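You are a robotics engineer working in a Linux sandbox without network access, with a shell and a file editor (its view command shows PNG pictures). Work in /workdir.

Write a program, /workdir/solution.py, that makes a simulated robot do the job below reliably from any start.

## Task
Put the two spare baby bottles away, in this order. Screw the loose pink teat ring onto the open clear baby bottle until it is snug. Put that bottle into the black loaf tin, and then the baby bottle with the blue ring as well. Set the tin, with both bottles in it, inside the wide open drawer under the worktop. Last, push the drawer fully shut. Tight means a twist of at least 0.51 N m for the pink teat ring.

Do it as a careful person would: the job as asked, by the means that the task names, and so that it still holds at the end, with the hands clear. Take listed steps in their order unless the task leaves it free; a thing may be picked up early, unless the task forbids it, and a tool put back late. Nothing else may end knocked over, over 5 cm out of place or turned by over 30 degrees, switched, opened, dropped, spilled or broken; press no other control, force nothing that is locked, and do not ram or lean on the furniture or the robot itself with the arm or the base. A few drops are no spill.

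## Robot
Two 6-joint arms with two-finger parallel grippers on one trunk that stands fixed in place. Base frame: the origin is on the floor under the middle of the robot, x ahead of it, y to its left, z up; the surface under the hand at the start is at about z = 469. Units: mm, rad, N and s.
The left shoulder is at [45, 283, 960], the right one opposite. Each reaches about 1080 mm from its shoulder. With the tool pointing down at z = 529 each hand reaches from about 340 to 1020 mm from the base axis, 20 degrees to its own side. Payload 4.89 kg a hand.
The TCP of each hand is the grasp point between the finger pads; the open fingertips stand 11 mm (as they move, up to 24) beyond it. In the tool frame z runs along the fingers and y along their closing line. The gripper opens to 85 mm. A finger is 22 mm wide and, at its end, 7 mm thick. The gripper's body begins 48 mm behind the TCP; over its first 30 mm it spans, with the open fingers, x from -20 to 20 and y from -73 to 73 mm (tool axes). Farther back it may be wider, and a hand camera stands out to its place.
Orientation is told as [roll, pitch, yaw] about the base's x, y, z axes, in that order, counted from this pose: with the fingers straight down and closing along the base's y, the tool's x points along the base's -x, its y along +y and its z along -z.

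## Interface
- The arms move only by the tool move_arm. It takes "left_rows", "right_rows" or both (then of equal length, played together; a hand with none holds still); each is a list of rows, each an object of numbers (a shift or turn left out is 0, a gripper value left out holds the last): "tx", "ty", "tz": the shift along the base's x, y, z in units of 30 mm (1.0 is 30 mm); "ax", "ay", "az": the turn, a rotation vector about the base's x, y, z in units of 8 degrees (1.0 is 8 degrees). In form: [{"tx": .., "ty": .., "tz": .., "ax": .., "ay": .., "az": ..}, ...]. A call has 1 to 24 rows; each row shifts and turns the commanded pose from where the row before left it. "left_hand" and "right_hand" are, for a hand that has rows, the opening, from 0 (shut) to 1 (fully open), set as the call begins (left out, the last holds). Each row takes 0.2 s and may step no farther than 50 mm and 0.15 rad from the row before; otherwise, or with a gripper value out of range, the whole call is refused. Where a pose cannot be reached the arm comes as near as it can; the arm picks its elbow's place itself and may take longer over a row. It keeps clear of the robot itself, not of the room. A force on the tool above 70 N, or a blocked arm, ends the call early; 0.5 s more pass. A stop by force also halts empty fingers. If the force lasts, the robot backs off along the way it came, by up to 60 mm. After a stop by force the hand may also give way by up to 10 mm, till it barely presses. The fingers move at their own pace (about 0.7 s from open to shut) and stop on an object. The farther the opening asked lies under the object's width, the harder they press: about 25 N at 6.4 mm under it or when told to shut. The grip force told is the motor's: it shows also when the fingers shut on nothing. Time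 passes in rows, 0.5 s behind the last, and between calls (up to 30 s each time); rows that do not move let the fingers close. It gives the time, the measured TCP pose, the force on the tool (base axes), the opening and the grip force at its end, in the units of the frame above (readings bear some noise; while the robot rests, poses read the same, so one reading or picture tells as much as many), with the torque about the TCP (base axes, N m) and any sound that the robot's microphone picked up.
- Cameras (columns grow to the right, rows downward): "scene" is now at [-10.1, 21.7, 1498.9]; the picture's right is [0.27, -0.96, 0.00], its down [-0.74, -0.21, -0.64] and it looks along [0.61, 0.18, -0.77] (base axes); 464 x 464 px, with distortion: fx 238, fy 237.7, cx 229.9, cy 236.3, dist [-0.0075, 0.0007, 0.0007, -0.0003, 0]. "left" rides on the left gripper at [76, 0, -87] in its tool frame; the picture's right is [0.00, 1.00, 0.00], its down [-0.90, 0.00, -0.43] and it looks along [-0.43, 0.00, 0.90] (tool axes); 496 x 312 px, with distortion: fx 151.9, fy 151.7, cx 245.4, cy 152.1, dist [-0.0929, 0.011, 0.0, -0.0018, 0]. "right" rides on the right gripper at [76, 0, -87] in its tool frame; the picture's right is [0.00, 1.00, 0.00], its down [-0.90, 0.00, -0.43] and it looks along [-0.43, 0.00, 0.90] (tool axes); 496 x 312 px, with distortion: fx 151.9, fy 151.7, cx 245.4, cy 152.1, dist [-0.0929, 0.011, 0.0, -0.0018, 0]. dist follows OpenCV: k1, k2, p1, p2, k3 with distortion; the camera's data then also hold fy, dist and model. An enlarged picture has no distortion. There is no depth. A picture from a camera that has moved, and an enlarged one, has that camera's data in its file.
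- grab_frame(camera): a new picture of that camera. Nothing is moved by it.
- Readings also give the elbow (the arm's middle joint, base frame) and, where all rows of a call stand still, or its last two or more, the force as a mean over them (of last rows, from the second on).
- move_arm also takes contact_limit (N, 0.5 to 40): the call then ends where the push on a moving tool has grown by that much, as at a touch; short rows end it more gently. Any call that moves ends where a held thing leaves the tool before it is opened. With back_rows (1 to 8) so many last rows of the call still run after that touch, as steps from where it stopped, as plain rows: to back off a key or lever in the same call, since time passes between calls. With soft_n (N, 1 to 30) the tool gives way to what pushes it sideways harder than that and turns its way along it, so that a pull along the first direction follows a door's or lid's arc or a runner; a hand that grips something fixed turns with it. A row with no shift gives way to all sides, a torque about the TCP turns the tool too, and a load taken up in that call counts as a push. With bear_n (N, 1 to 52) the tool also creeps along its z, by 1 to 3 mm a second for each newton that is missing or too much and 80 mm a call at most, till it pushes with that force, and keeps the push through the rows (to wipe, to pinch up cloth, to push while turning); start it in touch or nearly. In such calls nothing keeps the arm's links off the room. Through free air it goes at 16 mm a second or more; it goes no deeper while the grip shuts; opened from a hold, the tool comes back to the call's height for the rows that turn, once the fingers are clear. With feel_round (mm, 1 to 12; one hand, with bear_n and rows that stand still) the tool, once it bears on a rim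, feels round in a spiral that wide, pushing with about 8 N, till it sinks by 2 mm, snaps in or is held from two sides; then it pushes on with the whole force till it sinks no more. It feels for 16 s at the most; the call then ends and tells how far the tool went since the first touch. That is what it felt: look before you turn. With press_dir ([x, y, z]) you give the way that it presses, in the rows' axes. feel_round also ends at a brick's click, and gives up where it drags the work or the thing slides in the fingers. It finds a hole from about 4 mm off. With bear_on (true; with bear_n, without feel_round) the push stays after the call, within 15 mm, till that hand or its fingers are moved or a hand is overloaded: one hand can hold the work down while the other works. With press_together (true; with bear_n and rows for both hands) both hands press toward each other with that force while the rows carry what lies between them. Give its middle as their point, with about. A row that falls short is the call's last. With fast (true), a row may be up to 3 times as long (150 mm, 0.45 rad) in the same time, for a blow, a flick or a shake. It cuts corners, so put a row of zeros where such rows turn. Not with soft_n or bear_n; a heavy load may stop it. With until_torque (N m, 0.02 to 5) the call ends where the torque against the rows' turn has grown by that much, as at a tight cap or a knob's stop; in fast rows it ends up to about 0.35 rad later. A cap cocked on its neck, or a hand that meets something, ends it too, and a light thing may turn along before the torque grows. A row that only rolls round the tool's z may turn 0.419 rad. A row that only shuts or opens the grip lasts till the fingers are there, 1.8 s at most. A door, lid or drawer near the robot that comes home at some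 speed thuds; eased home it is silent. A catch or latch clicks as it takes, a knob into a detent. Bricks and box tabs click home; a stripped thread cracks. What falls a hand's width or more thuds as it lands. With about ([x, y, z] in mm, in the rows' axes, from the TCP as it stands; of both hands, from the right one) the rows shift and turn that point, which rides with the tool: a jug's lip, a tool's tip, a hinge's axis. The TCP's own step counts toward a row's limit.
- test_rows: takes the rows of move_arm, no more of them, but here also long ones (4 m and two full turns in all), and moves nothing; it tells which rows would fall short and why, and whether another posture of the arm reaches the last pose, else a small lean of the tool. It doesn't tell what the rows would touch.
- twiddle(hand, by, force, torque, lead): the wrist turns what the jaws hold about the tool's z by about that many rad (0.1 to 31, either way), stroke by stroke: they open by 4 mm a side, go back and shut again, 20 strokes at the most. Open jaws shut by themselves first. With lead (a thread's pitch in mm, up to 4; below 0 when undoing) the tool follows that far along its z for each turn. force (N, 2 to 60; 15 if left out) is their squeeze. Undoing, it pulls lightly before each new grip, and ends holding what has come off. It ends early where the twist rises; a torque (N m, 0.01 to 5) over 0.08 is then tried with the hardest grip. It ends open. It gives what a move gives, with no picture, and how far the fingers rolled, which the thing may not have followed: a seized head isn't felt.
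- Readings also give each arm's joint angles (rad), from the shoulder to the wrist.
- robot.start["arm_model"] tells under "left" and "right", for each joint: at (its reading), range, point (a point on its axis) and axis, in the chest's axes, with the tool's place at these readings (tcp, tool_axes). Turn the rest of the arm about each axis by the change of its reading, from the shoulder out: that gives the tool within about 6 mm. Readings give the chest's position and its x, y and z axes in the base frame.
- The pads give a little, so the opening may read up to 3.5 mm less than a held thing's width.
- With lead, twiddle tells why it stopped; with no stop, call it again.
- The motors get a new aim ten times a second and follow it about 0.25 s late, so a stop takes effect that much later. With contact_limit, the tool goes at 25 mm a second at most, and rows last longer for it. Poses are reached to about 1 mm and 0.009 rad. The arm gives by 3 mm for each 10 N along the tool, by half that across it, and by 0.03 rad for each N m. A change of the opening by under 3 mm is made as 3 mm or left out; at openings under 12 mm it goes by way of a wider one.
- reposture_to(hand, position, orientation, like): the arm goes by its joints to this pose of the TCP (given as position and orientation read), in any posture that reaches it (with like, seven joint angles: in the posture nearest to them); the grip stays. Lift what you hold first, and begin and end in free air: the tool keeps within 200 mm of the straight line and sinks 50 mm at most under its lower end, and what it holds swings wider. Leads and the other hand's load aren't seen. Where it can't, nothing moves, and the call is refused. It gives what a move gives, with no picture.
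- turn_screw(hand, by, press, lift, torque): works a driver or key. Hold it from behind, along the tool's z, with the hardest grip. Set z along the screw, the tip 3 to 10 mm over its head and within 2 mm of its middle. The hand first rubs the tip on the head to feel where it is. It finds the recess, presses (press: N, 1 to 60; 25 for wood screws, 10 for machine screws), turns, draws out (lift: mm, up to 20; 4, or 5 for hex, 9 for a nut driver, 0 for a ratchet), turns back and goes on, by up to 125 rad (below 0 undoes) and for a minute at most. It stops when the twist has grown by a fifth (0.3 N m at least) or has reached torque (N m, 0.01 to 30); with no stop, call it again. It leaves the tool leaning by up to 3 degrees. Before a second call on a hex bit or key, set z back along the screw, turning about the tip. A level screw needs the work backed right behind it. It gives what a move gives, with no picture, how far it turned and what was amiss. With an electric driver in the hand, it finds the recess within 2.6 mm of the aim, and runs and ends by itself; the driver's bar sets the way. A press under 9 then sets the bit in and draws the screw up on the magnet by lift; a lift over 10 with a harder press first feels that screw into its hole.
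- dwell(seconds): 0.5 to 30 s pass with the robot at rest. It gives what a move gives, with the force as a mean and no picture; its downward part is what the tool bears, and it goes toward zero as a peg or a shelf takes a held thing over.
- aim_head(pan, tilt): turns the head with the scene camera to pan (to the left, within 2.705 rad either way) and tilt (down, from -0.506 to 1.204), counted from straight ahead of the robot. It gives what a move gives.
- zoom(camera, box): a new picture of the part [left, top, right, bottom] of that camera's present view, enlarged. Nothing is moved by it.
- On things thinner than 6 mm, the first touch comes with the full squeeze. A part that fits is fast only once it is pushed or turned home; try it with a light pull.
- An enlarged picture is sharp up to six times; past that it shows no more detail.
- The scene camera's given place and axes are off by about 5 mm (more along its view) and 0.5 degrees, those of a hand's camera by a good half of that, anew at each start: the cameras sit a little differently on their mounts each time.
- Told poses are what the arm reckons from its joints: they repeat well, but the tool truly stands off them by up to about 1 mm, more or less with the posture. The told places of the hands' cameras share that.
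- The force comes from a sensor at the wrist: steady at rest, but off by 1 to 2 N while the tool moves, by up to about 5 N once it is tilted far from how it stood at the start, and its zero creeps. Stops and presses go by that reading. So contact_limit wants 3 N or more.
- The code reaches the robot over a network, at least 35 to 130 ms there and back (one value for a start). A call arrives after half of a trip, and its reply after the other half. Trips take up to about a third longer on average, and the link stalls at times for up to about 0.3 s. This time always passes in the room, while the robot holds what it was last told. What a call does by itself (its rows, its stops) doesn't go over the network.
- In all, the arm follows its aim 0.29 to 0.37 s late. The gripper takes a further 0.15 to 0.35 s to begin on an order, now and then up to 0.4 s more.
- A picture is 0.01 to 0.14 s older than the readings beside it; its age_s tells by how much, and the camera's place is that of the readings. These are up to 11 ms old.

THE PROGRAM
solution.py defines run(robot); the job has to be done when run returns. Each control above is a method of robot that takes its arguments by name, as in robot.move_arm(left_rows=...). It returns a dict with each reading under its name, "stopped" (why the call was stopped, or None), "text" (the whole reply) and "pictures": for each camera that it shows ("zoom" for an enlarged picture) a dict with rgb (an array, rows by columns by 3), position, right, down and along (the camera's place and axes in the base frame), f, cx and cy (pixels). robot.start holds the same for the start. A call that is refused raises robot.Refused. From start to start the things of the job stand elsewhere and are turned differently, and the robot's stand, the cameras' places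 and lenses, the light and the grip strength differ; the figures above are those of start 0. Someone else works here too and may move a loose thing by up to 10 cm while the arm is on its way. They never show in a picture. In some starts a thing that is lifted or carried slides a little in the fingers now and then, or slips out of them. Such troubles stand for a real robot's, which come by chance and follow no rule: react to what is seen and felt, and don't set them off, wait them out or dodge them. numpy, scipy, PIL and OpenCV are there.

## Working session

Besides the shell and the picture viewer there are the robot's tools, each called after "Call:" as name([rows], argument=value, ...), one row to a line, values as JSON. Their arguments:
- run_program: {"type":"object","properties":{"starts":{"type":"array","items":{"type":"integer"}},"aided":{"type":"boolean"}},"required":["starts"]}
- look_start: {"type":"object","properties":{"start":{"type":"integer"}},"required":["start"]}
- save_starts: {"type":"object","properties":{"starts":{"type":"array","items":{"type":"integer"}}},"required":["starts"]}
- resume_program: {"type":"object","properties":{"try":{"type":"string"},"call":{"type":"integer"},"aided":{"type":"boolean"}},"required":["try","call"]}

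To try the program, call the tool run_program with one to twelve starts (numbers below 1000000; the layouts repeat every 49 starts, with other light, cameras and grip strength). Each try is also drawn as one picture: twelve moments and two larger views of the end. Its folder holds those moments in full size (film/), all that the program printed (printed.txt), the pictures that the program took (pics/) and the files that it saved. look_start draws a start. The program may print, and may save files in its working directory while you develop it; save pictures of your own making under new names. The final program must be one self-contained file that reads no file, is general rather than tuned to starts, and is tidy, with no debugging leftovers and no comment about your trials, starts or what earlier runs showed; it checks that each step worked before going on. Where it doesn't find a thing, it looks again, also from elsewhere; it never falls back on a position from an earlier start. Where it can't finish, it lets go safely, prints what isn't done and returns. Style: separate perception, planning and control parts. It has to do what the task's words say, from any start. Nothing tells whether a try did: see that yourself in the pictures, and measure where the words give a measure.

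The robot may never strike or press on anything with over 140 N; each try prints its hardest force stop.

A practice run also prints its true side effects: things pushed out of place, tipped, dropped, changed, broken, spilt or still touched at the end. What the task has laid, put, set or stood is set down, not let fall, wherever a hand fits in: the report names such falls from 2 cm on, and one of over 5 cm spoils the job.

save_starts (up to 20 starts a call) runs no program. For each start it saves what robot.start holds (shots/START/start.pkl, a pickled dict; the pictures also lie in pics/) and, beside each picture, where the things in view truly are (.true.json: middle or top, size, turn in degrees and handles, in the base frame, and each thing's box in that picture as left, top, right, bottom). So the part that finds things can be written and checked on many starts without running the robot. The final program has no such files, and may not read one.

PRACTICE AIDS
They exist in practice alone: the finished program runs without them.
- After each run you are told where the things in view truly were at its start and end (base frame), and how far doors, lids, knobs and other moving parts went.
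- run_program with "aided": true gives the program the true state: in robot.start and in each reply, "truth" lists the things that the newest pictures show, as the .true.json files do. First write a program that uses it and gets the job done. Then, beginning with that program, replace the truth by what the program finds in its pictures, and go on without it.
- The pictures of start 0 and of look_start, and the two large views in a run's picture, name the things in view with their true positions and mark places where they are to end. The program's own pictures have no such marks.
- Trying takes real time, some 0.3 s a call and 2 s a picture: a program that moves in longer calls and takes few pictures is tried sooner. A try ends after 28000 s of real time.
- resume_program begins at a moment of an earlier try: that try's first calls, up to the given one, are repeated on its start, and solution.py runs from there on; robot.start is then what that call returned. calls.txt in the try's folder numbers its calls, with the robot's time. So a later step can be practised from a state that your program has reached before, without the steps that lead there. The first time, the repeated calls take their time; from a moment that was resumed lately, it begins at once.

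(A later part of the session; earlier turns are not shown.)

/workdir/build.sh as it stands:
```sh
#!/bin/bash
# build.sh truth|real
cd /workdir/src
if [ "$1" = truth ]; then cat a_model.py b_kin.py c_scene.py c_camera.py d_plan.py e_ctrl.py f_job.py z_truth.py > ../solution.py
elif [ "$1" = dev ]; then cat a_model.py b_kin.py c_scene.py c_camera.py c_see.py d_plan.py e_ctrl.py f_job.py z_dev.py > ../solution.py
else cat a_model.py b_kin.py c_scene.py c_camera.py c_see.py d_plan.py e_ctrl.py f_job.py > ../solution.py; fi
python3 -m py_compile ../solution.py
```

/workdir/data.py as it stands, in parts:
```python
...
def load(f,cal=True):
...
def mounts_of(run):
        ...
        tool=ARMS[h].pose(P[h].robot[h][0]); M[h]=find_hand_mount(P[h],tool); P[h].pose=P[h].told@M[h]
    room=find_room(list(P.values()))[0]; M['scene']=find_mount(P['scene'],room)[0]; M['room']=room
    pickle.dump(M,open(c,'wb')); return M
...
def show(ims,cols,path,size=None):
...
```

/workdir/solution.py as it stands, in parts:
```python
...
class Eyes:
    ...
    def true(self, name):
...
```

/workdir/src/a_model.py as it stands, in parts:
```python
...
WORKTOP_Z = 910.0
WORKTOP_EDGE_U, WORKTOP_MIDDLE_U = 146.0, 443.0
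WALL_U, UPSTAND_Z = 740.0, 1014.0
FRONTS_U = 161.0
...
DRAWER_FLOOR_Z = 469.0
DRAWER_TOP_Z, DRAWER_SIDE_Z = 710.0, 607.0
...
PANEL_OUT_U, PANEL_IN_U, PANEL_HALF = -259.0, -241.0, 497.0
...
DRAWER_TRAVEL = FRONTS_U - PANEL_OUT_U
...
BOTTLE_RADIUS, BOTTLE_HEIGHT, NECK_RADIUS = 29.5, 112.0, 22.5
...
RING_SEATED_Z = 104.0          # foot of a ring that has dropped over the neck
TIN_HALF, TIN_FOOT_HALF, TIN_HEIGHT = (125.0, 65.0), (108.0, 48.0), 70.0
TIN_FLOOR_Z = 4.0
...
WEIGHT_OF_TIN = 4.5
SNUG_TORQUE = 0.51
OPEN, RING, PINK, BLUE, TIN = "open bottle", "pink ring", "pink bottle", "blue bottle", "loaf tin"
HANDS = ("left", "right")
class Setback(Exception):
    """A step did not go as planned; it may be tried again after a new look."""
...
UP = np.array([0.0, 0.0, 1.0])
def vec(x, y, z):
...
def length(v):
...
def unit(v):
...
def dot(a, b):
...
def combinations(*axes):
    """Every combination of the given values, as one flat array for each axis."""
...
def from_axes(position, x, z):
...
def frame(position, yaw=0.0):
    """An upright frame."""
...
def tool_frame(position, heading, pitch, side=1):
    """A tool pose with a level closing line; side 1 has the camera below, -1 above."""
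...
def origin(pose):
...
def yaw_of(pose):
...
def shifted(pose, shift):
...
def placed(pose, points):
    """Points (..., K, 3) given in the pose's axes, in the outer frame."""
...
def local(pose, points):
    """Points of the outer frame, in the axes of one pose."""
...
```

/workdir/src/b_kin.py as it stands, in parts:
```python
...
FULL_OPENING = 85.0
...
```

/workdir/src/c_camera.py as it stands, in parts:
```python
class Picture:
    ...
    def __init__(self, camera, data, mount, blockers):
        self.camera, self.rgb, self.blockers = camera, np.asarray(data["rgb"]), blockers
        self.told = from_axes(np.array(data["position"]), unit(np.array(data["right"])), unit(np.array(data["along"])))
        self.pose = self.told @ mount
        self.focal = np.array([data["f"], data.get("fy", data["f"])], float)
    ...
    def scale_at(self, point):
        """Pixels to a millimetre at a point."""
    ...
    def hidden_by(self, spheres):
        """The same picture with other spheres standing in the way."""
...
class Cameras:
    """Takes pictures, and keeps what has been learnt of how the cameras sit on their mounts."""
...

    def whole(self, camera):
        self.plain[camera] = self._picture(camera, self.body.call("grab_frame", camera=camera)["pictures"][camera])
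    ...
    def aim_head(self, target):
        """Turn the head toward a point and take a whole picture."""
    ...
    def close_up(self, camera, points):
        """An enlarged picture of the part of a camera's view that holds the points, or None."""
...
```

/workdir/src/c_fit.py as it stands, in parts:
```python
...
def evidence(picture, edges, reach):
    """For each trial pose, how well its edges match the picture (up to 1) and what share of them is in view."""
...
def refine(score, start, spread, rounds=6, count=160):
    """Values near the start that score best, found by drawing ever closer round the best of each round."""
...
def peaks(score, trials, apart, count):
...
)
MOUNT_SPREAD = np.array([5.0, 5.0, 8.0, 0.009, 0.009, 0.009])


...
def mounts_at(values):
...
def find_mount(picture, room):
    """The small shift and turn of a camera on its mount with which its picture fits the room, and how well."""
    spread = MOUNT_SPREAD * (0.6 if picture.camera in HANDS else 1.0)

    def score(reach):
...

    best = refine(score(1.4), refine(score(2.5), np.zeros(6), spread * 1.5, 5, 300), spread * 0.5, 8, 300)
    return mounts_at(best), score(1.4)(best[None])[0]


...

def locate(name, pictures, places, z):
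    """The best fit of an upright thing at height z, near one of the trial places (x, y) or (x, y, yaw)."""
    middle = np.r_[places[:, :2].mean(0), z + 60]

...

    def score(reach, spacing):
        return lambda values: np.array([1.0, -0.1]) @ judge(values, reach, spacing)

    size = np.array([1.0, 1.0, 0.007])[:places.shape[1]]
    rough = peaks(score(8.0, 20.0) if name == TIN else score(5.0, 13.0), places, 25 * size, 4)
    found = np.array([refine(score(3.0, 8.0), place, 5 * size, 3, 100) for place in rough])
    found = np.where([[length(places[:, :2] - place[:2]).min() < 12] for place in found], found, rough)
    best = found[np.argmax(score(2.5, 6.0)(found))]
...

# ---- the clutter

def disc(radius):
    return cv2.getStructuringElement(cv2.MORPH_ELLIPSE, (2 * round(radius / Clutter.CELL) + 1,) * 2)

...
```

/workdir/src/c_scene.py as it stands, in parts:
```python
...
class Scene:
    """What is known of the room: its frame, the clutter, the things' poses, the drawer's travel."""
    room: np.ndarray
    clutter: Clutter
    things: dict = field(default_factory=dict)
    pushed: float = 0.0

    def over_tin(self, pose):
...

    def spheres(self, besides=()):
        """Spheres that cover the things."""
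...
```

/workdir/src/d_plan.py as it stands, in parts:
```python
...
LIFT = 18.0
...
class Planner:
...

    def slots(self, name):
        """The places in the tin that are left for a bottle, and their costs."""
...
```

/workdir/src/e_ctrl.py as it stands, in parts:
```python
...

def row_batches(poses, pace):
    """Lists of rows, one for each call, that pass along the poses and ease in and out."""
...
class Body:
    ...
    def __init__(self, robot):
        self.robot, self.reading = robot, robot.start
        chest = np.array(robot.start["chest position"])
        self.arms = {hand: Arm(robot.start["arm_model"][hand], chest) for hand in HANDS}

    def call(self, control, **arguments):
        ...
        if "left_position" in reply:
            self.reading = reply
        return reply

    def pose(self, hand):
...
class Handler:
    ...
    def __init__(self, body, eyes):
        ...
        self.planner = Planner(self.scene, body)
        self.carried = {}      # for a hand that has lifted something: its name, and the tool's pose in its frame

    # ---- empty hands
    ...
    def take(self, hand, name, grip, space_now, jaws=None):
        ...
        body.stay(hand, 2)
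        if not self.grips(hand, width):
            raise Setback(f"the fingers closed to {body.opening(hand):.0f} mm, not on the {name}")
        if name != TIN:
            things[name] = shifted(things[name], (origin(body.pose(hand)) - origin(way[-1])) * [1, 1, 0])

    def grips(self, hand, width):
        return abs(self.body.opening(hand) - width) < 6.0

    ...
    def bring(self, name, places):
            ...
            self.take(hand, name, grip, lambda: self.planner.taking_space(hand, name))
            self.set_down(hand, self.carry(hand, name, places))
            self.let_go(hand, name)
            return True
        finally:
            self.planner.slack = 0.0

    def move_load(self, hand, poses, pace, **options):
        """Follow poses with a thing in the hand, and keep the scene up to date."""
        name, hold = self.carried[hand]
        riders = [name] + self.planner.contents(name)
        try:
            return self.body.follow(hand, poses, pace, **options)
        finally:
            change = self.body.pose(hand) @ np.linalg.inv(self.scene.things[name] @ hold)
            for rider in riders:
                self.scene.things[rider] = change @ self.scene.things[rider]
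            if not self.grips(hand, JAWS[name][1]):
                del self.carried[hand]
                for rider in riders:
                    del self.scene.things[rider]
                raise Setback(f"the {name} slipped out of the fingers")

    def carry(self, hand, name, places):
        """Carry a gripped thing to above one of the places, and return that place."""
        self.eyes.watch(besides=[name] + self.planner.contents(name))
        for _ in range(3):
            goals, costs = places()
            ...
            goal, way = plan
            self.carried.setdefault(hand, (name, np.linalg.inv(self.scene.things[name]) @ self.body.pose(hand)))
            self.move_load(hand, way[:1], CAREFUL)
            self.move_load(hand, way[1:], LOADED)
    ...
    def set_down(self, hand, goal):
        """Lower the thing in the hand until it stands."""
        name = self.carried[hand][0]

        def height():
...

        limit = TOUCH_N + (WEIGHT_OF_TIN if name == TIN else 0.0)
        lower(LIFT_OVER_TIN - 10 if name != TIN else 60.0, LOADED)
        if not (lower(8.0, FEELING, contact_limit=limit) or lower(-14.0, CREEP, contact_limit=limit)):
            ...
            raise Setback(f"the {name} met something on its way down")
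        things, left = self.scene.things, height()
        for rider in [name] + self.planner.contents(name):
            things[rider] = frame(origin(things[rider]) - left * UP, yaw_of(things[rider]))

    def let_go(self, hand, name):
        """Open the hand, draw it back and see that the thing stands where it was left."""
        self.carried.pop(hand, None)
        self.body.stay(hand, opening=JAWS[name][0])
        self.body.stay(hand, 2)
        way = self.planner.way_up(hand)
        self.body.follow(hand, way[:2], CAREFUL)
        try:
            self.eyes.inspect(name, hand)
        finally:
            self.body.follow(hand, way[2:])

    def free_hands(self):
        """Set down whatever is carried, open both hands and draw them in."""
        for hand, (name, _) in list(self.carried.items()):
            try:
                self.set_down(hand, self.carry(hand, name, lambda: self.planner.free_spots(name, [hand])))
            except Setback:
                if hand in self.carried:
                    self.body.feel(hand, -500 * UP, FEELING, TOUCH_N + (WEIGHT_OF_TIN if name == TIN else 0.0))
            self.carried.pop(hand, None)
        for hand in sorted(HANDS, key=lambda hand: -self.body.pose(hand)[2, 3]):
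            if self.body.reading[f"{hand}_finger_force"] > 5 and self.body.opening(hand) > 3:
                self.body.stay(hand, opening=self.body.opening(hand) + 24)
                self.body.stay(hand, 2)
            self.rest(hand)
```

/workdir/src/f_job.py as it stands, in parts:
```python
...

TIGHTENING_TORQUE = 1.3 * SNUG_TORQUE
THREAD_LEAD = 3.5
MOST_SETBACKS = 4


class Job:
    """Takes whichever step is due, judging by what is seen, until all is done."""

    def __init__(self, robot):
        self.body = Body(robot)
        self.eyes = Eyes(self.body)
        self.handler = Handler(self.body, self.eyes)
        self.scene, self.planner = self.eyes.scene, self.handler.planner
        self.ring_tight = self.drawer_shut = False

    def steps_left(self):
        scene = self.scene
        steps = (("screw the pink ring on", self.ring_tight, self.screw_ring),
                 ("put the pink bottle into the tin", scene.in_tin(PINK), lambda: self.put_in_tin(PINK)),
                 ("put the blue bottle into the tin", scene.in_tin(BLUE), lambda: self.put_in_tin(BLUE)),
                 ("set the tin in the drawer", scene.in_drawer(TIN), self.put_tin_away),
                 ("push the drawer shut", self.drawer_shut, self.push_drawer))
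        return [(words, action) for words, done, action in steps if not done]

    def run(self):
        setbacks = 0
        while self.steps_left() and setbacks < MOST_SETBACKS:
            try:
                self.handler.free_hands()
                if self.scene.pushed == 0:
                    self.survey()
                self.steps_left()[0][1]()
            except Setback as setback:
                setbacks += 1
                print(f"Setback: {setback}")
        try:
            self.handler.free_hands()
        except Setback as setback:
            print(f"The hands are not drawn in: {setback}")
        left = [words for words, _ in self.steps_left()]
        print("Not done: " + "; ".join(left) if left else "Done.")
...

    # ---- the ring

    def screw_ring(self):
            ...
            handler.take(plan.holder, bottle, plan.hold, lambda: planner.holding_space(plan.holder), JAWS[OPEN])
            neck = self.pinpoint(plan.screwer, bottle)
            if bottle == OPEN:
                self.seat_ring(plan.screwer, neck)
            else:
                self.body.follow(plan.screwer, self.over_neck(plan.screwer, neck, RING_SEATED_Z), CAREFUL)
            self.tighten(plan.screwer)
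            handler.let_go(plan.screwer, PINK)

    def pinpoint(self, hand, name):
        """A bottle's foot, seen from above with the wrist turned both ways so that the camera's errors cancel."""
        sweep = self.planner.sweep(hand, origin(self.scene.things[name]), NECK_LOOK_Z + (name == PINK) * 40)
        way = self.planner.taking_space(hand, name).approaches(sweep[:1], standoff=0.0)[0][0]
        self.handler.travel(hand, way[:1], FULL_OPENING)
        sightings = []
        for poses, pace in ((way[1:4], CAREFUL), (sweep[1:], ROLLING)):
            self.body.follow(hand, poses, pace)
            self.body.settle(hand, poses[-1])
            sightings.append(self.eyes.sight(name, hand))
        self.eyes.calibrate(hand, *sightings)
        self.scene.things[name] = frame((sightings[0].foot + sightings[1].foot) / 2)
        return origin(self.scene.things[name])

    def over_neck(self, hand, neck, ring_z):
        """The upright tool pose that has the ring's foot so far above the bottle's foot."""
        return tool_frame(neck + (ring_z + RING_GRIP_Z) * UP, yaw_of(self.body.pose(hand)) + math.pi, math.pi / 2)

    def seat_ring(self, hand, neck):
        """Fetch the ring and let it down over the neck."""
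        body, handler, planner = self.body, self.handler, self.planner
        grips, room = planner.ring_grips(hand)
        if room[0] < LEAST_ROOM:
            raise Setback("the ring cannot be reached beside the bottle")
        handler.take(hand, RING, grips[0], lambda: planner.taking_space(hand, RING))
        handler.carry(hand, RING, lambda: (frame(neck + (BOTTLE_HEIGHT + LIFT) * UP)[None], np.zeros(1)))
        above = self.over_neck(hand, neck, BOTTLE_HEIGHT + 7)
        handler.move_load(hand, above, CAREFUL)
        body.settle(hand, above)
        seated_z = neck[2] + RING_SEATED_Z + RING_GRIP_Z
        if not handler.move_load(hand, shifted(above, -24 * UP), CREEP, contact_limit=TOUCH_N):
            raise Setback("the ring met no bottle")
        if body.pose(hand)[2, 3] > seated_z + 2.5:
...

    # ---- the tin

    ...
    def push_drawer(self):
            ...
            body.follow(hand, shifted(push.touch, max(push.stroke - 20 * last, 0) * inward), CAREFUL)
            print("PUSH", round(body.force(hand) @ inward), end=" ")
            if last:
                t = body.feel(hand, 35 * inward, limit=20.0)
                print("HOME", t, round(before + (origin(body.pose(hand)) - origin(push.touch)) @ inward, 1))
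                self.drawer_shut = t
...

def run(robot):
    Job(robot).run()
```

```bash
cd /workdir && cp -r src src_v2 && python3 - <<'E'
def sub(f,*pairs):
    s=open(f).read()
    for a,b in pairs:
        assert s.count(a)==1,(f,a,s.count(a)); s=s.replace(a,b)
    open(f,'w').write(s)

sub('src/c_scene.py',
('''    """What is known of the room: its frame, the clutter, the things' poses, the drawer's travel."""
    room: np.ndarray
    clutter: Clutter
    things: dict = field(default_factory=dict)
    pushed: float = 0.0
''','''    """What is known of the room."""
    room: np.ndarray
    clutter: Clutter = None
    things: dict = field(default_factory=dict)     # the pose of each thing's foot
    held: dict = field(default_factory=dict)       # what each hand grips
    doubted: set = field(default_factory=set)      # things that were not where they should be
    pushed: float = 0.0                            # how far the drawer has gone in
'''),
('''    def spheres(self, besides=()):''','''    def with_contents(self, name):
        """The named thing and those that ride in it."""
        return [name] + [other for other in (PINK, BLUE) if name == TIN and self.in_tin(other)]

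    def loose(self):
        """The things that no hand has hold of."""
        held = [part for name in self.held.values() for part in self.with_contents(name)]
        return [name for name in self.things if name not in held]

    def move(self, name, pose):
        """Give a thing a new pose; what rides in it goes along."""
        change = pose @ np.linalg.inv(self.things[name])
        self.things.update({part: change @ self.things[part] for part in self.with_contents(name)})

    def spheres(self, besides=()):'''))

sub('src/c_camera.py',
('''        self.camera, self.rgb, self.blockers = camera, np.asarray(data["rgb"]), blockers
        self.told = from_axes(np.array(data["position"]), unit(np.array(data["right"])), unit(np.array(data["along"])))
''','''        self.camera, self.rgb, self.blockers = camera, np.asarray(data["rgb"]), blockers
        self.told = from_axes(np.array(data["position"]), unit(np.array(data["right"])), unit(np.array(data["along"])))
'''),
('''    def whole(self, camera):''','''    def remount(self, camera, mount):
        self.mounts[camera] = mount
        for picture in self.first:
            picture.pose = picture.told @ self.mounts[picture.camera]

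    def whole(self, camera):'''))

sub('src/c_fit.py',
('''def locate(name, pictures, places, z):
    """The best fit of an upright thing at height z, near one of the trial places (x, y) or (x, y, yaw)."""
''','''def locate(name, pictures, places, z, expected=None):
    """The best fit of an upright thing at height z, near one of the trial places (x, y) or (x, y, yaw).

    Where the pictures leave a doubt, the place that was expected wins.
    """
'''),
('''    def score(reach, spacing):
        return lambda values: np.array([1.0, -0.1]) @ judge(values, reach, spacing)
''','''    def surprise(values):
        return 0.0 if expected is None else 0.06 - 0.06 / (1 + (length(values[:, :2] - expected[:2]) / 15) ** 2)

    def score(reach, spacing):
        return lambda values: np.array([1.0, -0.1]) @ judge(values, reach, spacing) - surprise(values)
'''),
('''places, 25 * size, 4)
''','''places, 25 * size, 4)
    rough += [] if expected is None else [expected]
'''),
('''

# ---- the clutter
''','''

def pinpoint(name, pictures, foot):
    """A bottle's foot and the quality of the fit, from pictures taken all round it by one camera.

    That camera's own error turns with it, so it is fitted along with the foot and drops out.
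    """
    def score(reach, spacing):
        def of(values):
            total = 0.0
            for picture in pictures:
                right = unit(picture.pose[:3, 0] * [1, 1, 0])
                feet = vec(values[:, 0], values[:, 1], foot[2]) + values[:, 2:] @ [right, np.cross(UP, right)]
                total += evidence(picture, edges_of(name, frame(feet), origin(picture.pose), spacing), reach * picture.scale_at(foot + 100 * UP))[0]
            return total / len(pictures) - 0.004 * dot(values[:, 2:], values[:, 2:])
        return of

    trials = np.column_stack(combinations(foot[0] + np.arange(-12, 13), foot[1] + np.arange(-12, 13), 0, 0))
    found = np.array([refine(score(1.0, 2.5), peak, (1.2,) * 4, 5, 200) for peak in peaks(score(1.6, 2.9), trials, 3, 3)])
    best = refine(score(0.7, 1.5), found[np.argmax(score(0.7, 1.5)(found))], (0.4,) * 4, 4, 120)
    return vec(best[0], best[1], foot[2]), score(0.7, 1.5)(best[None])[0]


def ring_in_hand(picture, foot):
    """Where the foot of a gripped ring lies at the expected height, and how far it has slid below that."""
    picture = picture.hidden_by(np.zeros((0, 4)))

    def score(reach, spacing):
        return lambda feet: evidence(picture, edges_of(RING, frame(feet), origin(picture.pose), spacing), reach * picture.scale_at(foot))[0]

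    level, free = (refine(score(1.0, 2.0), refine(score(3.0, 4.0), foot, (3, 3, 5 * rise), 6, 250), (1, 1, rise), 5, 200) for rise in (0, 1))
    return level, foot[2] - free[2]


# ---- the clutter
'''))

open('src/c_see.py','w').write('''# ---- keeping track

LEAST_QUALITY = {TIN: 0.28, OPEN: 0.2, RING: 0.33, PINK: 0.33, BLUE: 0.33}
LEAST_SEEN = 0.35              # a thing of which less is in view cannot be judged
NEARBY, FAR_MOVE = 22.0, 120.0


def trial_places(name, points, yaws):
    """Rows of x and y, for the tin with each of the yaws."""
    if name != TIN:
        return points[:, :2]
    index, yaw = combinations(np.arange(len(points)), yaws)
    return np.c_[points[index, :2], yaw]


class Eyes:
    """Finds the room and the things, and keeps the scene up to date."""

    def __init__(self, body):
        self.body, self.cameras = body, Cameras(body)
        for hand in HANDS:
            pads = placed(body.pose(hand), np.vstack([PAD_CORNERS * [1, side, 1] for side in (1.15, -1.15)]))
            self.cameras.remount(hand, find_hand_mount(self.cameras.close_up(hand, pads), body.pose(hand)))
        self.scene = Scene(self.find_kitchen())
        self.cameras.remount("scene", find_mount(self.cameras.plain["scene"], self.scene.room))

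    def find_kitchen(self):
        """The room frame; where the first pictures do not show it, the head looks about."""
        pictures = list(self.cameras.first)
        for aside in (0.0, 500.0, -500.0, None):
            room, quality = find_room(pictures)
            if quality > 0.16:
                return room
            if aside is not None:
                pictures.append(self.cameras.aim_head(vec(600.0, aside, DRAWER_TOP_Z)))
        raise Setback("the open drawer is not in sight")

    def around(self, name, margin):
        """Points that stand so far out round a thing."""
        spheres = moved_spheres(self.scene.things[name], thing_spheres(name))
        out = np.vstack([np.eye(3), -np.eye(3)])
        return (spheres[:, None, :3] + (spheres[:, 3:, None] + [margin, margin, min(margin, 20)]) * out).reshape(-1, 3)

    def among_others(self, name, picture):
        """The picture with the other things standing in the way of the named one."""
        return picture.hidden_by(np.vstack([picture.blockers, self.scene.spheres(besides=[name])]))

    def vacant(self, name, points):
        """Those of the points where the thing would not stand inside another."""
        for other, pose in self.scene.things.items():
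            if other != name and TIN not in (name, other) and other in self.scene.loose():
                points = points[length((points - origin(pose))[:, :2]) > 48]
            elif other == TIN and name == OPEN:
                points = points[(np.abs(local(pose, points)[:, :2]) > TIN_HALF).any(1)]
        return points

    # ---- things whose places are not known

    def overview(self, middle):
        """Turn the head to the stretch of worktop about v = middle: its whole picture and an enlarged one."""
        room = self.scene.room
        whole = self.cameras.aim_head(placed(room, vec([330.0], middle, WORKTOP_Z))[0])
        corners = vec(*combinations((WORKTOP_EDGE_U, WALL_U - 40), (middle - 550, middle + 450), (WORKTOP_Z, WORKTOP_Z + 160)))
        return whole, self.cameras.close_up("scene", placed(room, corners))

    def floors(self, name):
        """The places where a thing is looked for: points on the worktop, and in the drawer."""
        room, step = self.scene.room, 12.0 if name == TIN else 7.0
        points = placed(room, vec(*combinations(np.arange(WORKTOP_EDGE_U + 20, WALL_U - 25, step), np.arange(-1400.0, 1400.0, step)), WORKTOP_Z))
        yield points[np.min([length(points - arm.base) for arm in self.body.arms.values()], 0) < 1150]
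        if name == TIN or self.scene.in_drawer(TIN):
            yield placed(room, vec(*combinations(np.arange(PANEL_IN_U + 30, FRONTS_U, step), np.arange(-400.0, 400.0, step)), DRAWER_FLOOR_Z))

    def search(self, names, pictures):
        """Find the named things anywhere that the pictures show."""
        scene = self.scene
        for name in names:
            scene.things.pop(name, None)
        for name in names:
            views = [self.among_others(name, picture) for picture in pictures]
            found = [locate(name, views, trial_places(name, self.vacant(name, points), np.radians(np.arange(0, 180, 9.0))), points[0, 2])
                     for points in self.floors(name)]
            best = max(found, key=lambda match: (match.quality - 0.1) * match.seen)
            if best.quality > LEAST_QUALITY[name] and best.seen > 2 * LEAST_SEEN:
                in_tin = name != TIN and scene.over_tin(best.pose)
                scene.things[name] = shifted(best.pose, in_tin * TIN_FLOOR_Z * UP)

    # ---- things whose places are known

    def match(self, name, picture, reach):
        """The best fit of a thing within reach of where it is thought to be."""
        pose, step = self.scene.things[name], (10.0 if name == TIN else 6.0)
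        shifts = vec(*combinations(*[step * np.arange(-(reach // step), reach // step + 1)] * 2), 0.0)
        points = np.vstack([origin(pose), self.vacant(name, origin(pose) + shifts[length(shifts) <= reach])])
        yaws = yaw_of(pose) + 0.12 * np.array([0, -1, 1, -2, 2, -3, 3, -4, 4])[:9 if reach > NEARBY else 3]
        places = trial_places(name, points, yaws)
        match = locate(name, [picture], places, pose[2, 3], places[0])
        return match if name == TIN else replace(match, pose=frame(origin(match.pose), yaw_of(pose)))

    def notice_moves(self, picture):
        """Follow each loose thing that the picture shows to have left its place for another."""
        for name in sorted(self.scene.loose(), key=lambda name: name != TIN) if picture else ():
            view = self.among_others(name, picture)
            here = self.match(name, view, NEARBY)
            if here.seen < LEAST_SEEN:
                continue
            there = self.match(name, view, FAR_MOVE)
            clear = there.seen > LEAST_SEEN and there.quality > max(LEAST_QUALITY[name] + 0.1, here.quality + 0.08)
            best = there if clear else here
            if best.quality > LEAST_QUALITY[name] + 0.1 and length(origin(best.pose) - origin(self.scene.things[name])) > NEARBY:
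                self.scene.move(name, best.pose)

    def watch(self):
        """See with the head's camera whether anything has been moved."""
        if names := [name for name in self.scene.loose() if not self.scene.in_drawer(name)]:
            self.notice_moves(self.cameras.close_up("scene", np.vstack([self.around(name, FAR_MOVE) for name in names])))

    def inspect(self, name, hand):
        """Take a close look at a thing, and at what stands round it."""
        self.notice_moves(self.cameras.close_up(hand, self.around(name, FAR_MOVE)))
        if picture := self.cameras.close_up(hand, self.around(name, 30.0)):
            match = self.match(name, self.among_others(name, picture), NEARBY)
            if match.seen > LEAST_SEEN and match.quality < LEAST_QUALITY[name]:
                self.scene.doubted.add(name)
                raise Setback(f"the {name} is not to be seen at its place")
            if match.seen > LEAST_SEEN:
                self.scene.things[name] = match.pose

    def sight(self, name, hand):
        """An enlarged picture of a thing right under the hand."""
        if (picture := self.cameras.close_up(hand, self.around(name, 14.0))) is None:
            raise Setback(f"the {name} is out of the camera's view")
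        return picture

    def pinpoint(self, name, pictures):
        """The exact foot of a bottle, from pictures taken all round it."""
        foot, quality = pinpoint(name, pictures, origin(self.scene.things[name]))
        if quality < 0.2:
            self.scene.doubted.add(name)
            raise Setback(f"the top of the {name} is not to be made out")
        self.scene.things[name] = frame(foot)
        return foot

    def ring_offset(self, hand):
        """How far the gripped ring sits off the tool's axis."""
        foot, slid = ring_in_hand(self.sight(RING, hand), origin(self.scene.things[RING]))
        offset = (foot - origin(self.body.pose(hand))) * [1, 1, 0]
        if abs(slid) > 4.5 or length(offset) > 5:
            raise Setback("the ring has slid in the fingers")
        return offset


''')
sub('src/c_fit.py',
('''    """The small shift and turn of a camera on its mount with which its picture fits the room, and how well."""
    spread = MOUNT_SPREAD * (0.6 if picture.camera in HANDS else 1.0)
''','''    """The small shift and turn of the head's camera on its mount with which its picture fits the room."""
    spread = np.array([5.0, 5.0, 8.0, 0.009, 0.009, 0.009])
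'''),
('''    best = refine(score(1.4), refine(score(2.5), np.zeros(6), spread * 1.5, 5, 300), spread * 0.5, 8, 300)
    return mounts_at(best), score(1.4)(best[None])[0]
''','''    return mounts_at(refine(score(1.4), refine(score(2.5), np.zeros(6), spread * 1.5, 5, 300), spread * 0.5, 8, 300))
'''),
('''MOUNT_SPREAD = np.array([5.0, 5.0, 8.0, 0.009, 0.009, 0.009])
''',''))
sub('data.py',("find_mount(P['scene'],room)[0]","find_mount(P['scene'],room)"))
E
grep -n "contents(" src/d_plan.py src/e_ctrl.py src/f_job.py
```

```text
src/d_plan.py:368:    def contents(self, name):
src/d_plan.py:375:                          for part in [name] + self.contents(name)])
src/d_plan.py:379:                          things=self.without(name, *self.contents(name)))
src/d_plan.py:409:        leaving = self.taking_space(hand, name, self.without(name, *self.contents(name)))
src/d_plan.py:435:        grips, penalty = grips_on(name, self.scene.things[name], loaded=bool(self.contents(name)))
src/d_plan.py:468:        for other in self.contents(TIN):
src/d_plan.py:500:        room = self.room_for(TIN, places, ignored=self.contents(TIN))
src/e_ctrl.py:182:        riders = [name] + self.planner.contents(name)
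src/e_ctrl.py:197:        self.eyes.watch(besides=[name] + self.planner.contents(name))
src/e_ctrl.py:235:        for rider in [name] + self.planner.contents(name):
src/f_job.py:136:        if not planner.contents(TIN) and planner.loading_room(self.scene.things[TIN][None])[0] < 20:
```

```bash
cd /workdir && cat > sub.py <<'E'
def sub(f,*pairs):
    s=open(f).read()
    for a,b in pairs:
        assert s.count(a)==1,(f,a,s.count(a)); s=s.replace(a,b)
    open(f,'w').write(s)
E
python3 - <<'E'
from sub import sub
sub('src/c_scene.py',('''    def with_contents(self, name):
        """The named thing and those that ride in it."""
        return [name] + [other for other in (PINK, BLUE) if name == TIN and self.in_tin(other)]
''','''    def contents(self, name):
        """The things that ride in the named one."""
        return [other for other in (PINK, BLUE) if name == TIN and self.in_tin(other)]

    def with_contents(self, name):
        return [name] + self.contents(name)
'''))
s=open('src/d_plan.py').read()
s=s.replace('''    def contents(self, name):
        """The things that ride in the named one."""
        return [other for other in (PINK, BLUE) if name == TIN and self.scene.in_tin(other)]

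''','').replace("[name] + self.contents(name)","self.scene.with_contents(name)").replace("name, *self.contents(name)","*self.scene.with_contents(name)").replace("self.contents(","self.scene.contents(")
open('src/d_plan.py','w').write(s)

sub('src/e_ctrl.py',
('''        self.robot, self.reading = robot, robot.start
''','''        self.robot, self.reading = robot, robot.start
        self.clicks = 0
'''),
('''            self.reading = reply
''','''            self.reading = reply
        self.clicks += "click" in str(reply.get("heard"))
'''),
('''        self.carried = {}      # for a hand that has lifted something: its name, and the tool's pose in its frame
''','''        self.holds = {}        # for a hand that has lifted something, the tool's pose in that thing's frame
'''),
('''        if not self.grips(hand, width):
            raise Setback(f"the fingers closed to {body.opening(hand):.0f} mm, not on the {name}")
        if name != TIN:
            things[name] = shifted(things[name], (origin(body.pose(hand)) - origin(way[-1])) * [1, 1, 0])
''','''        if not self.grips(hand, width):
            self.scene.doubted.add(name)
            raise Setback(f"the fingers closed to {body.opening(hand):.0f} mm, not on the {name}")
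        self.scene.held[hand] = name
        if name != TIN:
            things[name] = shifted(things[name], (origin(body.pose(hand)) - origin(way[-1])) * [1, 1, 0])
'''),
('''            self.set_down(hand, self.carry(hand, name, places))
            self.let_go(hand, name)
''','''            self.set_down(hand, self.carry(hand, places))
            self.let_go(hand)
'''),
('''        name, hold = self.carried[hand]
        riders = [name] + self.planner.contents(name)
        try:
            return self.body.follow(hand, poses, pace, **options)
        finally:
            change = self.body.pose(hand) @ np.linalg.inv(self.scene.things[name] @ hold)
            for rider in riders:
                self.scene.things[rider] = change @ self.scene.things[rider]
            if not self.grips(hand, JAWS[name][1]):
                del self.carried[hand]
                for rider in riders:
                    del self.scene.things[rider]
                raise Setback(f"the {name} slipped out of the fingers")

    def carry(self, hand, name, places):
        """Carry a gripped thing to above one of the places, and return that place."""
        self.eyes.watch(besides=[name] + self.planner.contents(name))
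''','''        scene, name = self.scene, self.scene.held[hand]
        hold = self.holds.setdefault(hand, np.linalg.inv(scene.things[name]) @ self.body.pose(hand))
        try:
            return self.body.follow(hand, poses, pace, **options)
        finally:
            scene.move(name, self.body.pose(hand) @ np.linalg.inv(hold))
            if not self.grips(hand, JAWS[name][1]):
                del self.holds[hand], scene.held[hand]
                for part in scene.with_contents(name):
                    del scene.things[part]
                raise Setback(f"the {name} slipped out of the fingers")

    def carry(self, hand, places):
        """Carry the gripped thing to above one of the places, and return that place."""
        name = self.scene.held[hand]
        self.eyes.watch()
'''),
('''            self.carried.setdefault(hand, (name, np.linalg.inv(self.scene.things[name]) @ self.body.pose(hand)))
''',''),
('''        name = self.carried[hand][0]
''','''        name = self.scene.held[hand]
'''),
('''        things, left = self.scene.things, height()
        for rider in [name] + self.planner.contents(name):
            things[rider] = frame(origin(things[rider]) - left * UP, yaw_of(things[rider]))

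    def let_go(self, hand, name):
        """Open the hand, draw it back and see that the thing stands where it was left."""
        self.carried.pop(hand, None)
        self.body.stay(hand, opening=JAWS[name][0])
        self.body.stay(hand, 2)
        way = self.planner.way_up(hand)
        self.body.follow(hand, way[:2], CAREFUL)
        try:
            self.eyes.inspect(name, hand)
        finally:
            self.body.follow(hand, way[2:])

    def free_hands(self):
        """Set down whatever is carried, open both hands and draw them in."""
        for hand, (name, _) in list(self.carried.items()):
            try:
                self.set_down(hand, self.carry(hand, name, lambda: self.planner.free_spots(name, [hand])))
            except Setback:
                if hand in self.carried:
                    self.body.feel(hand, -500 * UP, FEELING, TOUCH_N + (WEIGHT_OF_TIN if name == TIN else 0.0))
            self.carried.pop(hand, None)
        for hand in sorted(HANDS, key=lambda hand: -self.body.pose(hand)[2, 3]):
            if self.body.reading[f"{hand}_finger_force"] > 5 and self.body.opening(hand) > 3:
                self.body.stay(hand, opening=self.body.opening(hand) + 24)
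                self.body.stay(hand, 2)
            self.rest(hand)
''','''        pose = self.scene.things[name]
        self.scene.move(name, frame(origin(pose) - height() * UP, yaw_of(pose)))
        del self.holds[hand]

    def open_up(self, hand):
        """Open the fingers far enough to leave what they grip."""
        self.scene.held.pop(hand, None)
        self.holds.pop(hand, None)
        if self.body.reading[f"{hand}_finger_force"] > 5 and self.body.opening(hand) > 3:
            self.body.stay(hand, opening=max(self.body.opening(hand) + 23, JAWS[TIN][0]))
            self.body.stay(hand, 2)

    def let_go(self, hand):
        """Open the hand, draw it back and see that the thing stands where it was left."""
        name = self.scene.held[hand]
        self.open_up(hand)
        way = self.planner.way_up(hand)
        self.body.follow(hand, way[:2], CAREFUL)
        try:
            self.eyes.inspect(name, hand)
        finally:
            self.body.follow(hand, way[2:])

    def put_aside(self, hand):
        """Set a lifted thing down at a free place, or failing that right where it is."""
        name = self.scene.held[hand]
        try:
            self.set_down(hand, self.carry(hand, lambda: self.planner.spare_places(name, hand)))
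        except Setback:
            if hand in self.holds:
                self.scene.doubted.update(self.scene.with_contents(name))
                self.move_load(hand, shifted(self.body.pose(hand), (DRAWER_FLOOR_Z - 20 - self.scene.things[name][2, 3]) * UP),
                               FEELING, contact_limit=touch_limit(name))

    def free_hands(self):
        """Set down whatever is carried, open both hands and draw them in."""
        for hand in list(self.holds):
            self.put_aside(hand)
        for hand in sorted(HANDS, key=lambda hand: -self.body.pose(hand)[2, 3]):
            self.open_up(hand)
            self.rest(hand)
'''),
('''        limit = TOUCH_N + (WEIGHT_OF_TIN if name == TIN else 0.0)
''','''        limit = touch_limit(name)
'''),
('''def row_batches(poses, pace):''','''def touch_limit(name):
    """The rise in force which tells that a thing has been set down."""
    return TOUCH_N + (WEIGHT_OF_TIN if name == TIN else 0.0)


def row_batches(poses, pace):'''))

sub('src/d_plan.py',('''    def slots(self, name):''','''    def spare_places(self, name, hand):
        """Places where a hand can put a thing aside, and their costs."""
        return self.tin_stations() if name == TIN else self.free_spots(name, [hand])

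    def slots(self, name):'''))

s=open('src/f_job.py').read()
i=s.index('TIGHTENING_TORQUE ='); j=s.index('    # ---- the ring')
s=s[:i]+'''TIGHTENING_TORQUE = 1.3 * SNUG_TORQUE
THREAD_LEAD = 3.5
LEAST_THREAD_TURN = 2.5        # a ring that binds sooner sits askew
MOST_SETBACKS = 14

# Rounds of looks at the worktop: for the left and the right hand, how far from the things' middle, and the dip.
SURVEY_ROUNDS = (((220, 60), (-220, 60)), ((0, 45), (-520, 55)), ((480, 50), (40, 42)))


class Job:
    """Takes whichever step is due, judging by what is seen, until all is done."""

    def __init__(self, robot):
        self.body = Body(robot)
        self.eyes = Eyes(self.body)
        self.handler = Handler(self.body, self.eyes)
        self.scene, self.planner = self.eyes.scene, self.handler.planner
        self.ring_on = self.ring_tight = self.drawer_shut = False
        self.ring_turned = 0.0

    def steps_left(self):
        scene = self.scene
        steps = ((self.ring_tight, self.screw_ring), (scene.in_tin(PINK), lambda: self.put_in_tin(PINK)),
                 (scene.in_tin(BLUE), lambda: self.put_in_tin(BLUE)), (scene.in_drawer(TIN), self.put_tin_away),
                 (self.drawer_shut, self.push_drawer))
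        return [(words, action) for words, (done, action) in zip(STEPS, steps) if not done]

    def run(self):
        """Work until all is done or there have been too many setbacks; returns the steps that are left."""
        setbacks = 0
        while self.steps_left() and setbacks < MOST_SETBACKS:
            try:
                self.handler.free_hands()
                if self.scene.pushed == 0:
                    self.look_round()
                self.steps_left()[0][1]()
            except Setback as setback:
                setbacks += 1
                print(f"Setback: {setback}")
                if setbacks % 3 == 0:
                    self.scene.doubted.update(self.scene.things)
        try:
            self.handler.free_hands()
        except Setback as setback:
            print(f"The hands are not drawn in: {setback}")
        return [words for words, _ in self.steps_left()]

    # ---- finding the things

    def missing(self):
        needed = [TIN, BLUE] + ([PINK] if self.ring_on else [RING, OPEN])
        return [name for name in needed if name not in self.scene.things]

    def look_round(self):
        """Bring the scene up to date."""
        while self.scene.doubted:
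            self.scene.things.pop(self.scene.doubted.pop(), None)
        self.eyes.watch()
        if self.missing():
            self.survey(self.missing())

    def survey(self, wanted):
        """Look for things and map what stands round them: with the head, then with the hands from more and more places."""
        eyes, scene = self.eyes, self.scene
        whole, enlarged = eyes.overview(self.middle_of_things())
        first_time = scene.clutter is None
        close, distant = [enlarged], eyes.cameras.first + [whole]
        if first_time:
            eyes.search(wanted, close + [picture for picture in distant if picture.camera in HANDS])
            scene.clutter = map_clutter(close, distant, scene)
        middle = self.middle_of_things()
        for looks in SURVEY_ROUNDS:
            for hand, (aside, dip) in zip(HANDS, looks):
                close += self.view_of(hand, vec(400.0, middle + aside, WORKTOP_Z), dip)
            if not first_time and (TIN in self.missing() or scene.in_drawer(TIN)):
                close += self.view_of("right" if len(close) % 2 else "left", vec(-40.0, 0.0, DRAWER_FLOOR_Z), 75)
            eyes.search(wanted, close)
            if not self.missing():
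                break
        scene.clutter = map_clutter(close, distant, scene)
        if lost := self.missing():
            if not self.ring_tight and (RING in lost or PINK in lost):
                self.ring_on = not self.ring_on
                scene.doubted.update((OPEN, RING, PINK))
            raise Setback("not found: " + ", ".join(lost))

    def middle_of_things(self):
        """Where along the worktop the known things stand; without any, the robot's own place."""
        feet = [origin(pose) for pose in self.scene.things.values()] or [np.zeros(3)]
        along = local(self.scene.room, np.array(feet))[:, 1]
        return (along.min() + along.max()) / 2

    def view_of(self, hand, place, dip):
        """A list with the hand's picture of a place in the room frame, empty if it cannot be had."""
        target = placed(self.scene.room, place[None])[0]
        if not self.handler.look_at(hand, target, 420.0 + 0.4 * (WORKTOP_Z - place[2]), math.radians(dip)):
            return []
        picture = self.eyes.cameras.whole(hand)
        self.handler.rest(hand)
        return [picture]

'''+s[j:]
open('src/f_job.py','w').write(s)
s=open('src/f_job.py').read()
i=s.index('            neck = self.pinpoint(plan.screwer, bottle)'); j=s.index('    # ---- the tin')
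s=s[:i]+'''            neck = self.pinpoint(plan.screwer, bottle)
            if bottle == OPEN:
                neck = self.seat_ring(plan.screwer, neck)
            self.tighten(plan.screwer, neck)

    def pinpoint(self, hand, name):
        """A bottle's foot, seen from above with the wrist turned three ways."""
        sweep = self.planner.sweep(hand, origin(self.scene.things[name]), NECK_LOOK_Z + (name == PINK) * 40)
        way = self.planner.taking_space(hand, name).approaches(sweep[:1], standoff=0.0)[0][0]
        self.handler.travel(hand, way[:1], FULL_OPENING)
        pictures = []
        for poses, pace in ((way[1:4], CAREFUL), (sweep[1:3], ROLLING), (sweep[3:], ROLLING)):
            self.body.follow(hand, poses, pace)
            self.body.settle(hand, poses[-1])
            pictures.append(self.eyes.sight(name, hand))
        return self.eyes.pinpoint(name, pictures)

    def over_neck(self, hand, neck, ring_z):
        """The upright tool pose that has the ring's foot so far above the bottle's foot."""
        return tool_frame(neck + (ring_z + RING_GRIP_Z) * UP, yaw_of(self.body.pose(hand)) + math.pi, math.pi / 2)

    def seat_ring(self, hand, neck):
        """Fetch the ring, let it down over the neck and open the fingers; returns where the neck was felt to be."""
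        body, handler, planner, scene = self.body, self.handler, self.planner, self.scene
        grips, room = planner.ring_grips(hand)
        if room[0] < LEAST_ROOM:
            raise Setback("the ring cannot be reached beside the bottle")
        handler.take(hand, RING, grips[0], lambda: planner.taking_space(hand, RING))
        handler.carry(hand, lambda: (frame(neck + (BOTTLE_HEIGHT + LIFT) * UP)[None], np.zeros(1)))
        offset = self.eyes.ring_offset(hand)
        above = self.over_neck(hand, neck - offset, BOTTLE_HEIGHT + 7)
        handler.move_load(hand, above, CAREFUL)
        body.settle(hand, above)
        seated_z = neck[2] + RING_SEATED_Z + RING_GRIP_Z
        if not handler.move_load(hand, shifted(above, -24 * UP), CREEP, contact_limit=TOUCH_N):
            raise Setback("the ring met no bottle")
        if body.pose(hand)[2, 3] > seated_z + 2.5:
            felt = body.stay(hand, 2, bear_n=8.0, feel_round=6.0)["stopped"] or ""
            if body.pose(hand)[2, 3] > seated_z + 2.5 and "two sides" not in felt:
                handler.move_load(hand, shifted(body.pose(hand), 25 * UP), CAREFUL)
                raise Setback("the ring does not drop over the neck")
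            neck = neck + (origin(body.pose(hand)) - origin(above)) * [1, 1, 0]
        handler.open_up(hand)
        del scene.things[RING], scene.things[OPEN]
        scene.things[PINK], scene.held = frame(neck), dict.fromkeys(scene.held, PINK)
        self.ring_on, self.ring_turned = True, 0.0
        return neck

    def tighten(self, hand, neck):
        """Turn the seated ring until the wrist measures more twist than snug needs; take it off if it does not run true."""
        body, scene = self.body, self.scene
        grip = self.over_neck(hand, neck, RING_SEATED_Z)
        body.follow(hand, grip, CAREFUL)
        body.settle(hand, grip)
        for _ in range(2):
            reply = body.call("twiddle", hand=hand, by=7.0, force=30.0, torque=TIGHTENING_TORQUE, lead=THREAD_LEAD)
            self.ring_turned += reply["fingers rolled"]
            if "rose to the torque" in reply["text"]:
                self.ring_tight = self.ring_turned > LEAST_THREAD_TURN
                break
        if not self.ring_tight:
            self.take_ring_off(hand, neck)
            raise Setback("the ring did not run tight on the thread")
        scene.held[hand] = PINK
        self.handler.let_go(hand)

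    def take_ring_off(self, hand, neck):
        body, scene = self.body, self.scene
        body.call("twiddle", hand=hand, by=-min(self.ring_turned, 5.0) - 2.0, force=30.0, lead=-THREAD_LEAD)
        if self.handler.grips(hand, JAWS[RING][1]):
            del scene.things[PINK]
            scene.things.update({OPEN: frame(neck), RING: frame(origin(body.pose(hand)) - RING_GRIP_Z * UP)})
            scene.held, self.ring_on = {**dict.fromkeys(scene.held, OPEN), hand: RING}, False
            self.handler.move_load(hand, self.over_neck(hand, neck, BOTTLE_HEIGHT + LIFT), CAREFUL)

'''+s[j:]
s=s.replace("not planner.contents(TIN)","not self.scene.contents(TIN)")
i=s.index('            print("PUSH"'); j=s.index('        finally:\n            scene.pushed')
s=s[:i]+'''            if last:
                self.drawer_shut = self.ease_home(hand, shifted(push.touch, (DRAWER_TRAVEL - before) * inward))
'''+s[j:]
i=s.index('def run(robot):')
s=s[:i].rstrip()+'''
        if last and not self.drawer_shut:
            raise Setback("the drawer has not come home")

    def ease_home(self, hand, home):
        """Push on until the drawer stops, and harder if its catch has not clicked; returns whether it is shut."""
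        body, inward, clicks = self.body, self.scene.room[:3, 0], self.body.clicks
        for limit in (20.0, 40.0):
            stopped = body.follow(hand, shifted(home, 20 * inward), CREEP, contact_limit=limit)
            if body.clicks > clicks:
                break
        return stopped and (origin(home) - origin(body.pose(hand))) @ inward < 15


def run(robot):
    try:
        left = Job(robot).run()
    except Setback as setback:
        print(f"Setback: {setback}")
        left = STEPS
    print("Not done: " + "; ".join(left) if left else "Done.")
'''
s=s.replace('''TIGHTENING_TORQUE =''','''STEPS = ("screw the pink ring on", "put the pink bottle into the tin", "put the blue bottle into the tin",
         "set the tin in the drawer", "push the drawer shut")
TIGHTENING_TORQUE =''',1)
open('src/f_job.py','w').write(s)
open('build.sh','w').write('''#!/bin/bash
# build.sh dev|real
cd /workdir/src
P="a_model.py b_kin.py c_scene.py c_camera.py c_fit.py c_see.py d_plan.py e_ctrl.py f_job.py"
if [ "$1" = dev ]; then cat $P z_dev.py > ../solution.py; else cat $P > ../solution.py; fi
python3 -m py_compile ../solution.py
''')
E
python3 - <<'E'
import pickle
s=pickle.load(open('/workdir/shots/0/start.pkl','rb')); print([k for k in s])
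E
ls runs/016_start50 | head -80 | tr '\n' ' '; tail -5 runs/016_start50/calls.txt | cut -c1-200
```

```text
['stopped', 'text', 'clock', 'left_position', 'left_orientation', 'left_wrist_force', 'left_moment', 'left_opening', 'left_finger_force', 'left_joint angles', 'left_elbow', 'right_position', 'right_orientation', 'right_wrist_force', 'right_moment', 'right_opening', 'right_finger_force', 'right_joint angles', 'right_elbow', 'chest position', 'chest axes', 'head pan, tilt', 'pictures', 'arm_model']
calls.txt film film.png mounts.pkl p001_first.pkl p002_first.pkl p003_first.pkl p004_head.pkl p005_survey.pkl p006_survey.pkl p007_survey.pkl p008_inspect_openbottle.pkl p009_inspect_openbottle.pkl p010_watch.pkl p011_held_openbottle.pkl p012_inspect_openbottle.pkl p013_watch.pkl p014_inspect_openbottle.pkl p015_inspect_openbottle.pkl p016_sight.pkl p017_sight.pkl p018_inspect_pinkring.pkl p019_inspect_pinkring.pkl p020_watch.pkl p021_held_pinkring.pkl p022_inspect_pinkbottle.pkl p023_watch.pkl p024_inspect_pinkbottle.pkl p025_inspect_pinkbottle.pkl p026_watch.pkl p027_inspect_loaftin.pkl p028_held_pinkbottle.pkl p029_inspect_pinkbottle.pkl p030_watch.pkl p031_inspect_bluebottle.pkl p032_inspect_bluebottle.pkl p033_watch.pkl p034_inspect_loaftin.pkl p035_held_bluebottle.pkl p036_inspect_bluebottle.pkl p037_watch.pkl p038_inspect_loaftin.pkl p039_inspect_loaftin.pkl p040_held_loaftin.pkl p041_inspect_loaftin.pkl pics printed.txt solution.py 170 407.6 s move_arm
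171 411.0 s move_arm
172 413.8 s move_arm
173 416.2 s move_arm
174 420.7 s move_arm
```

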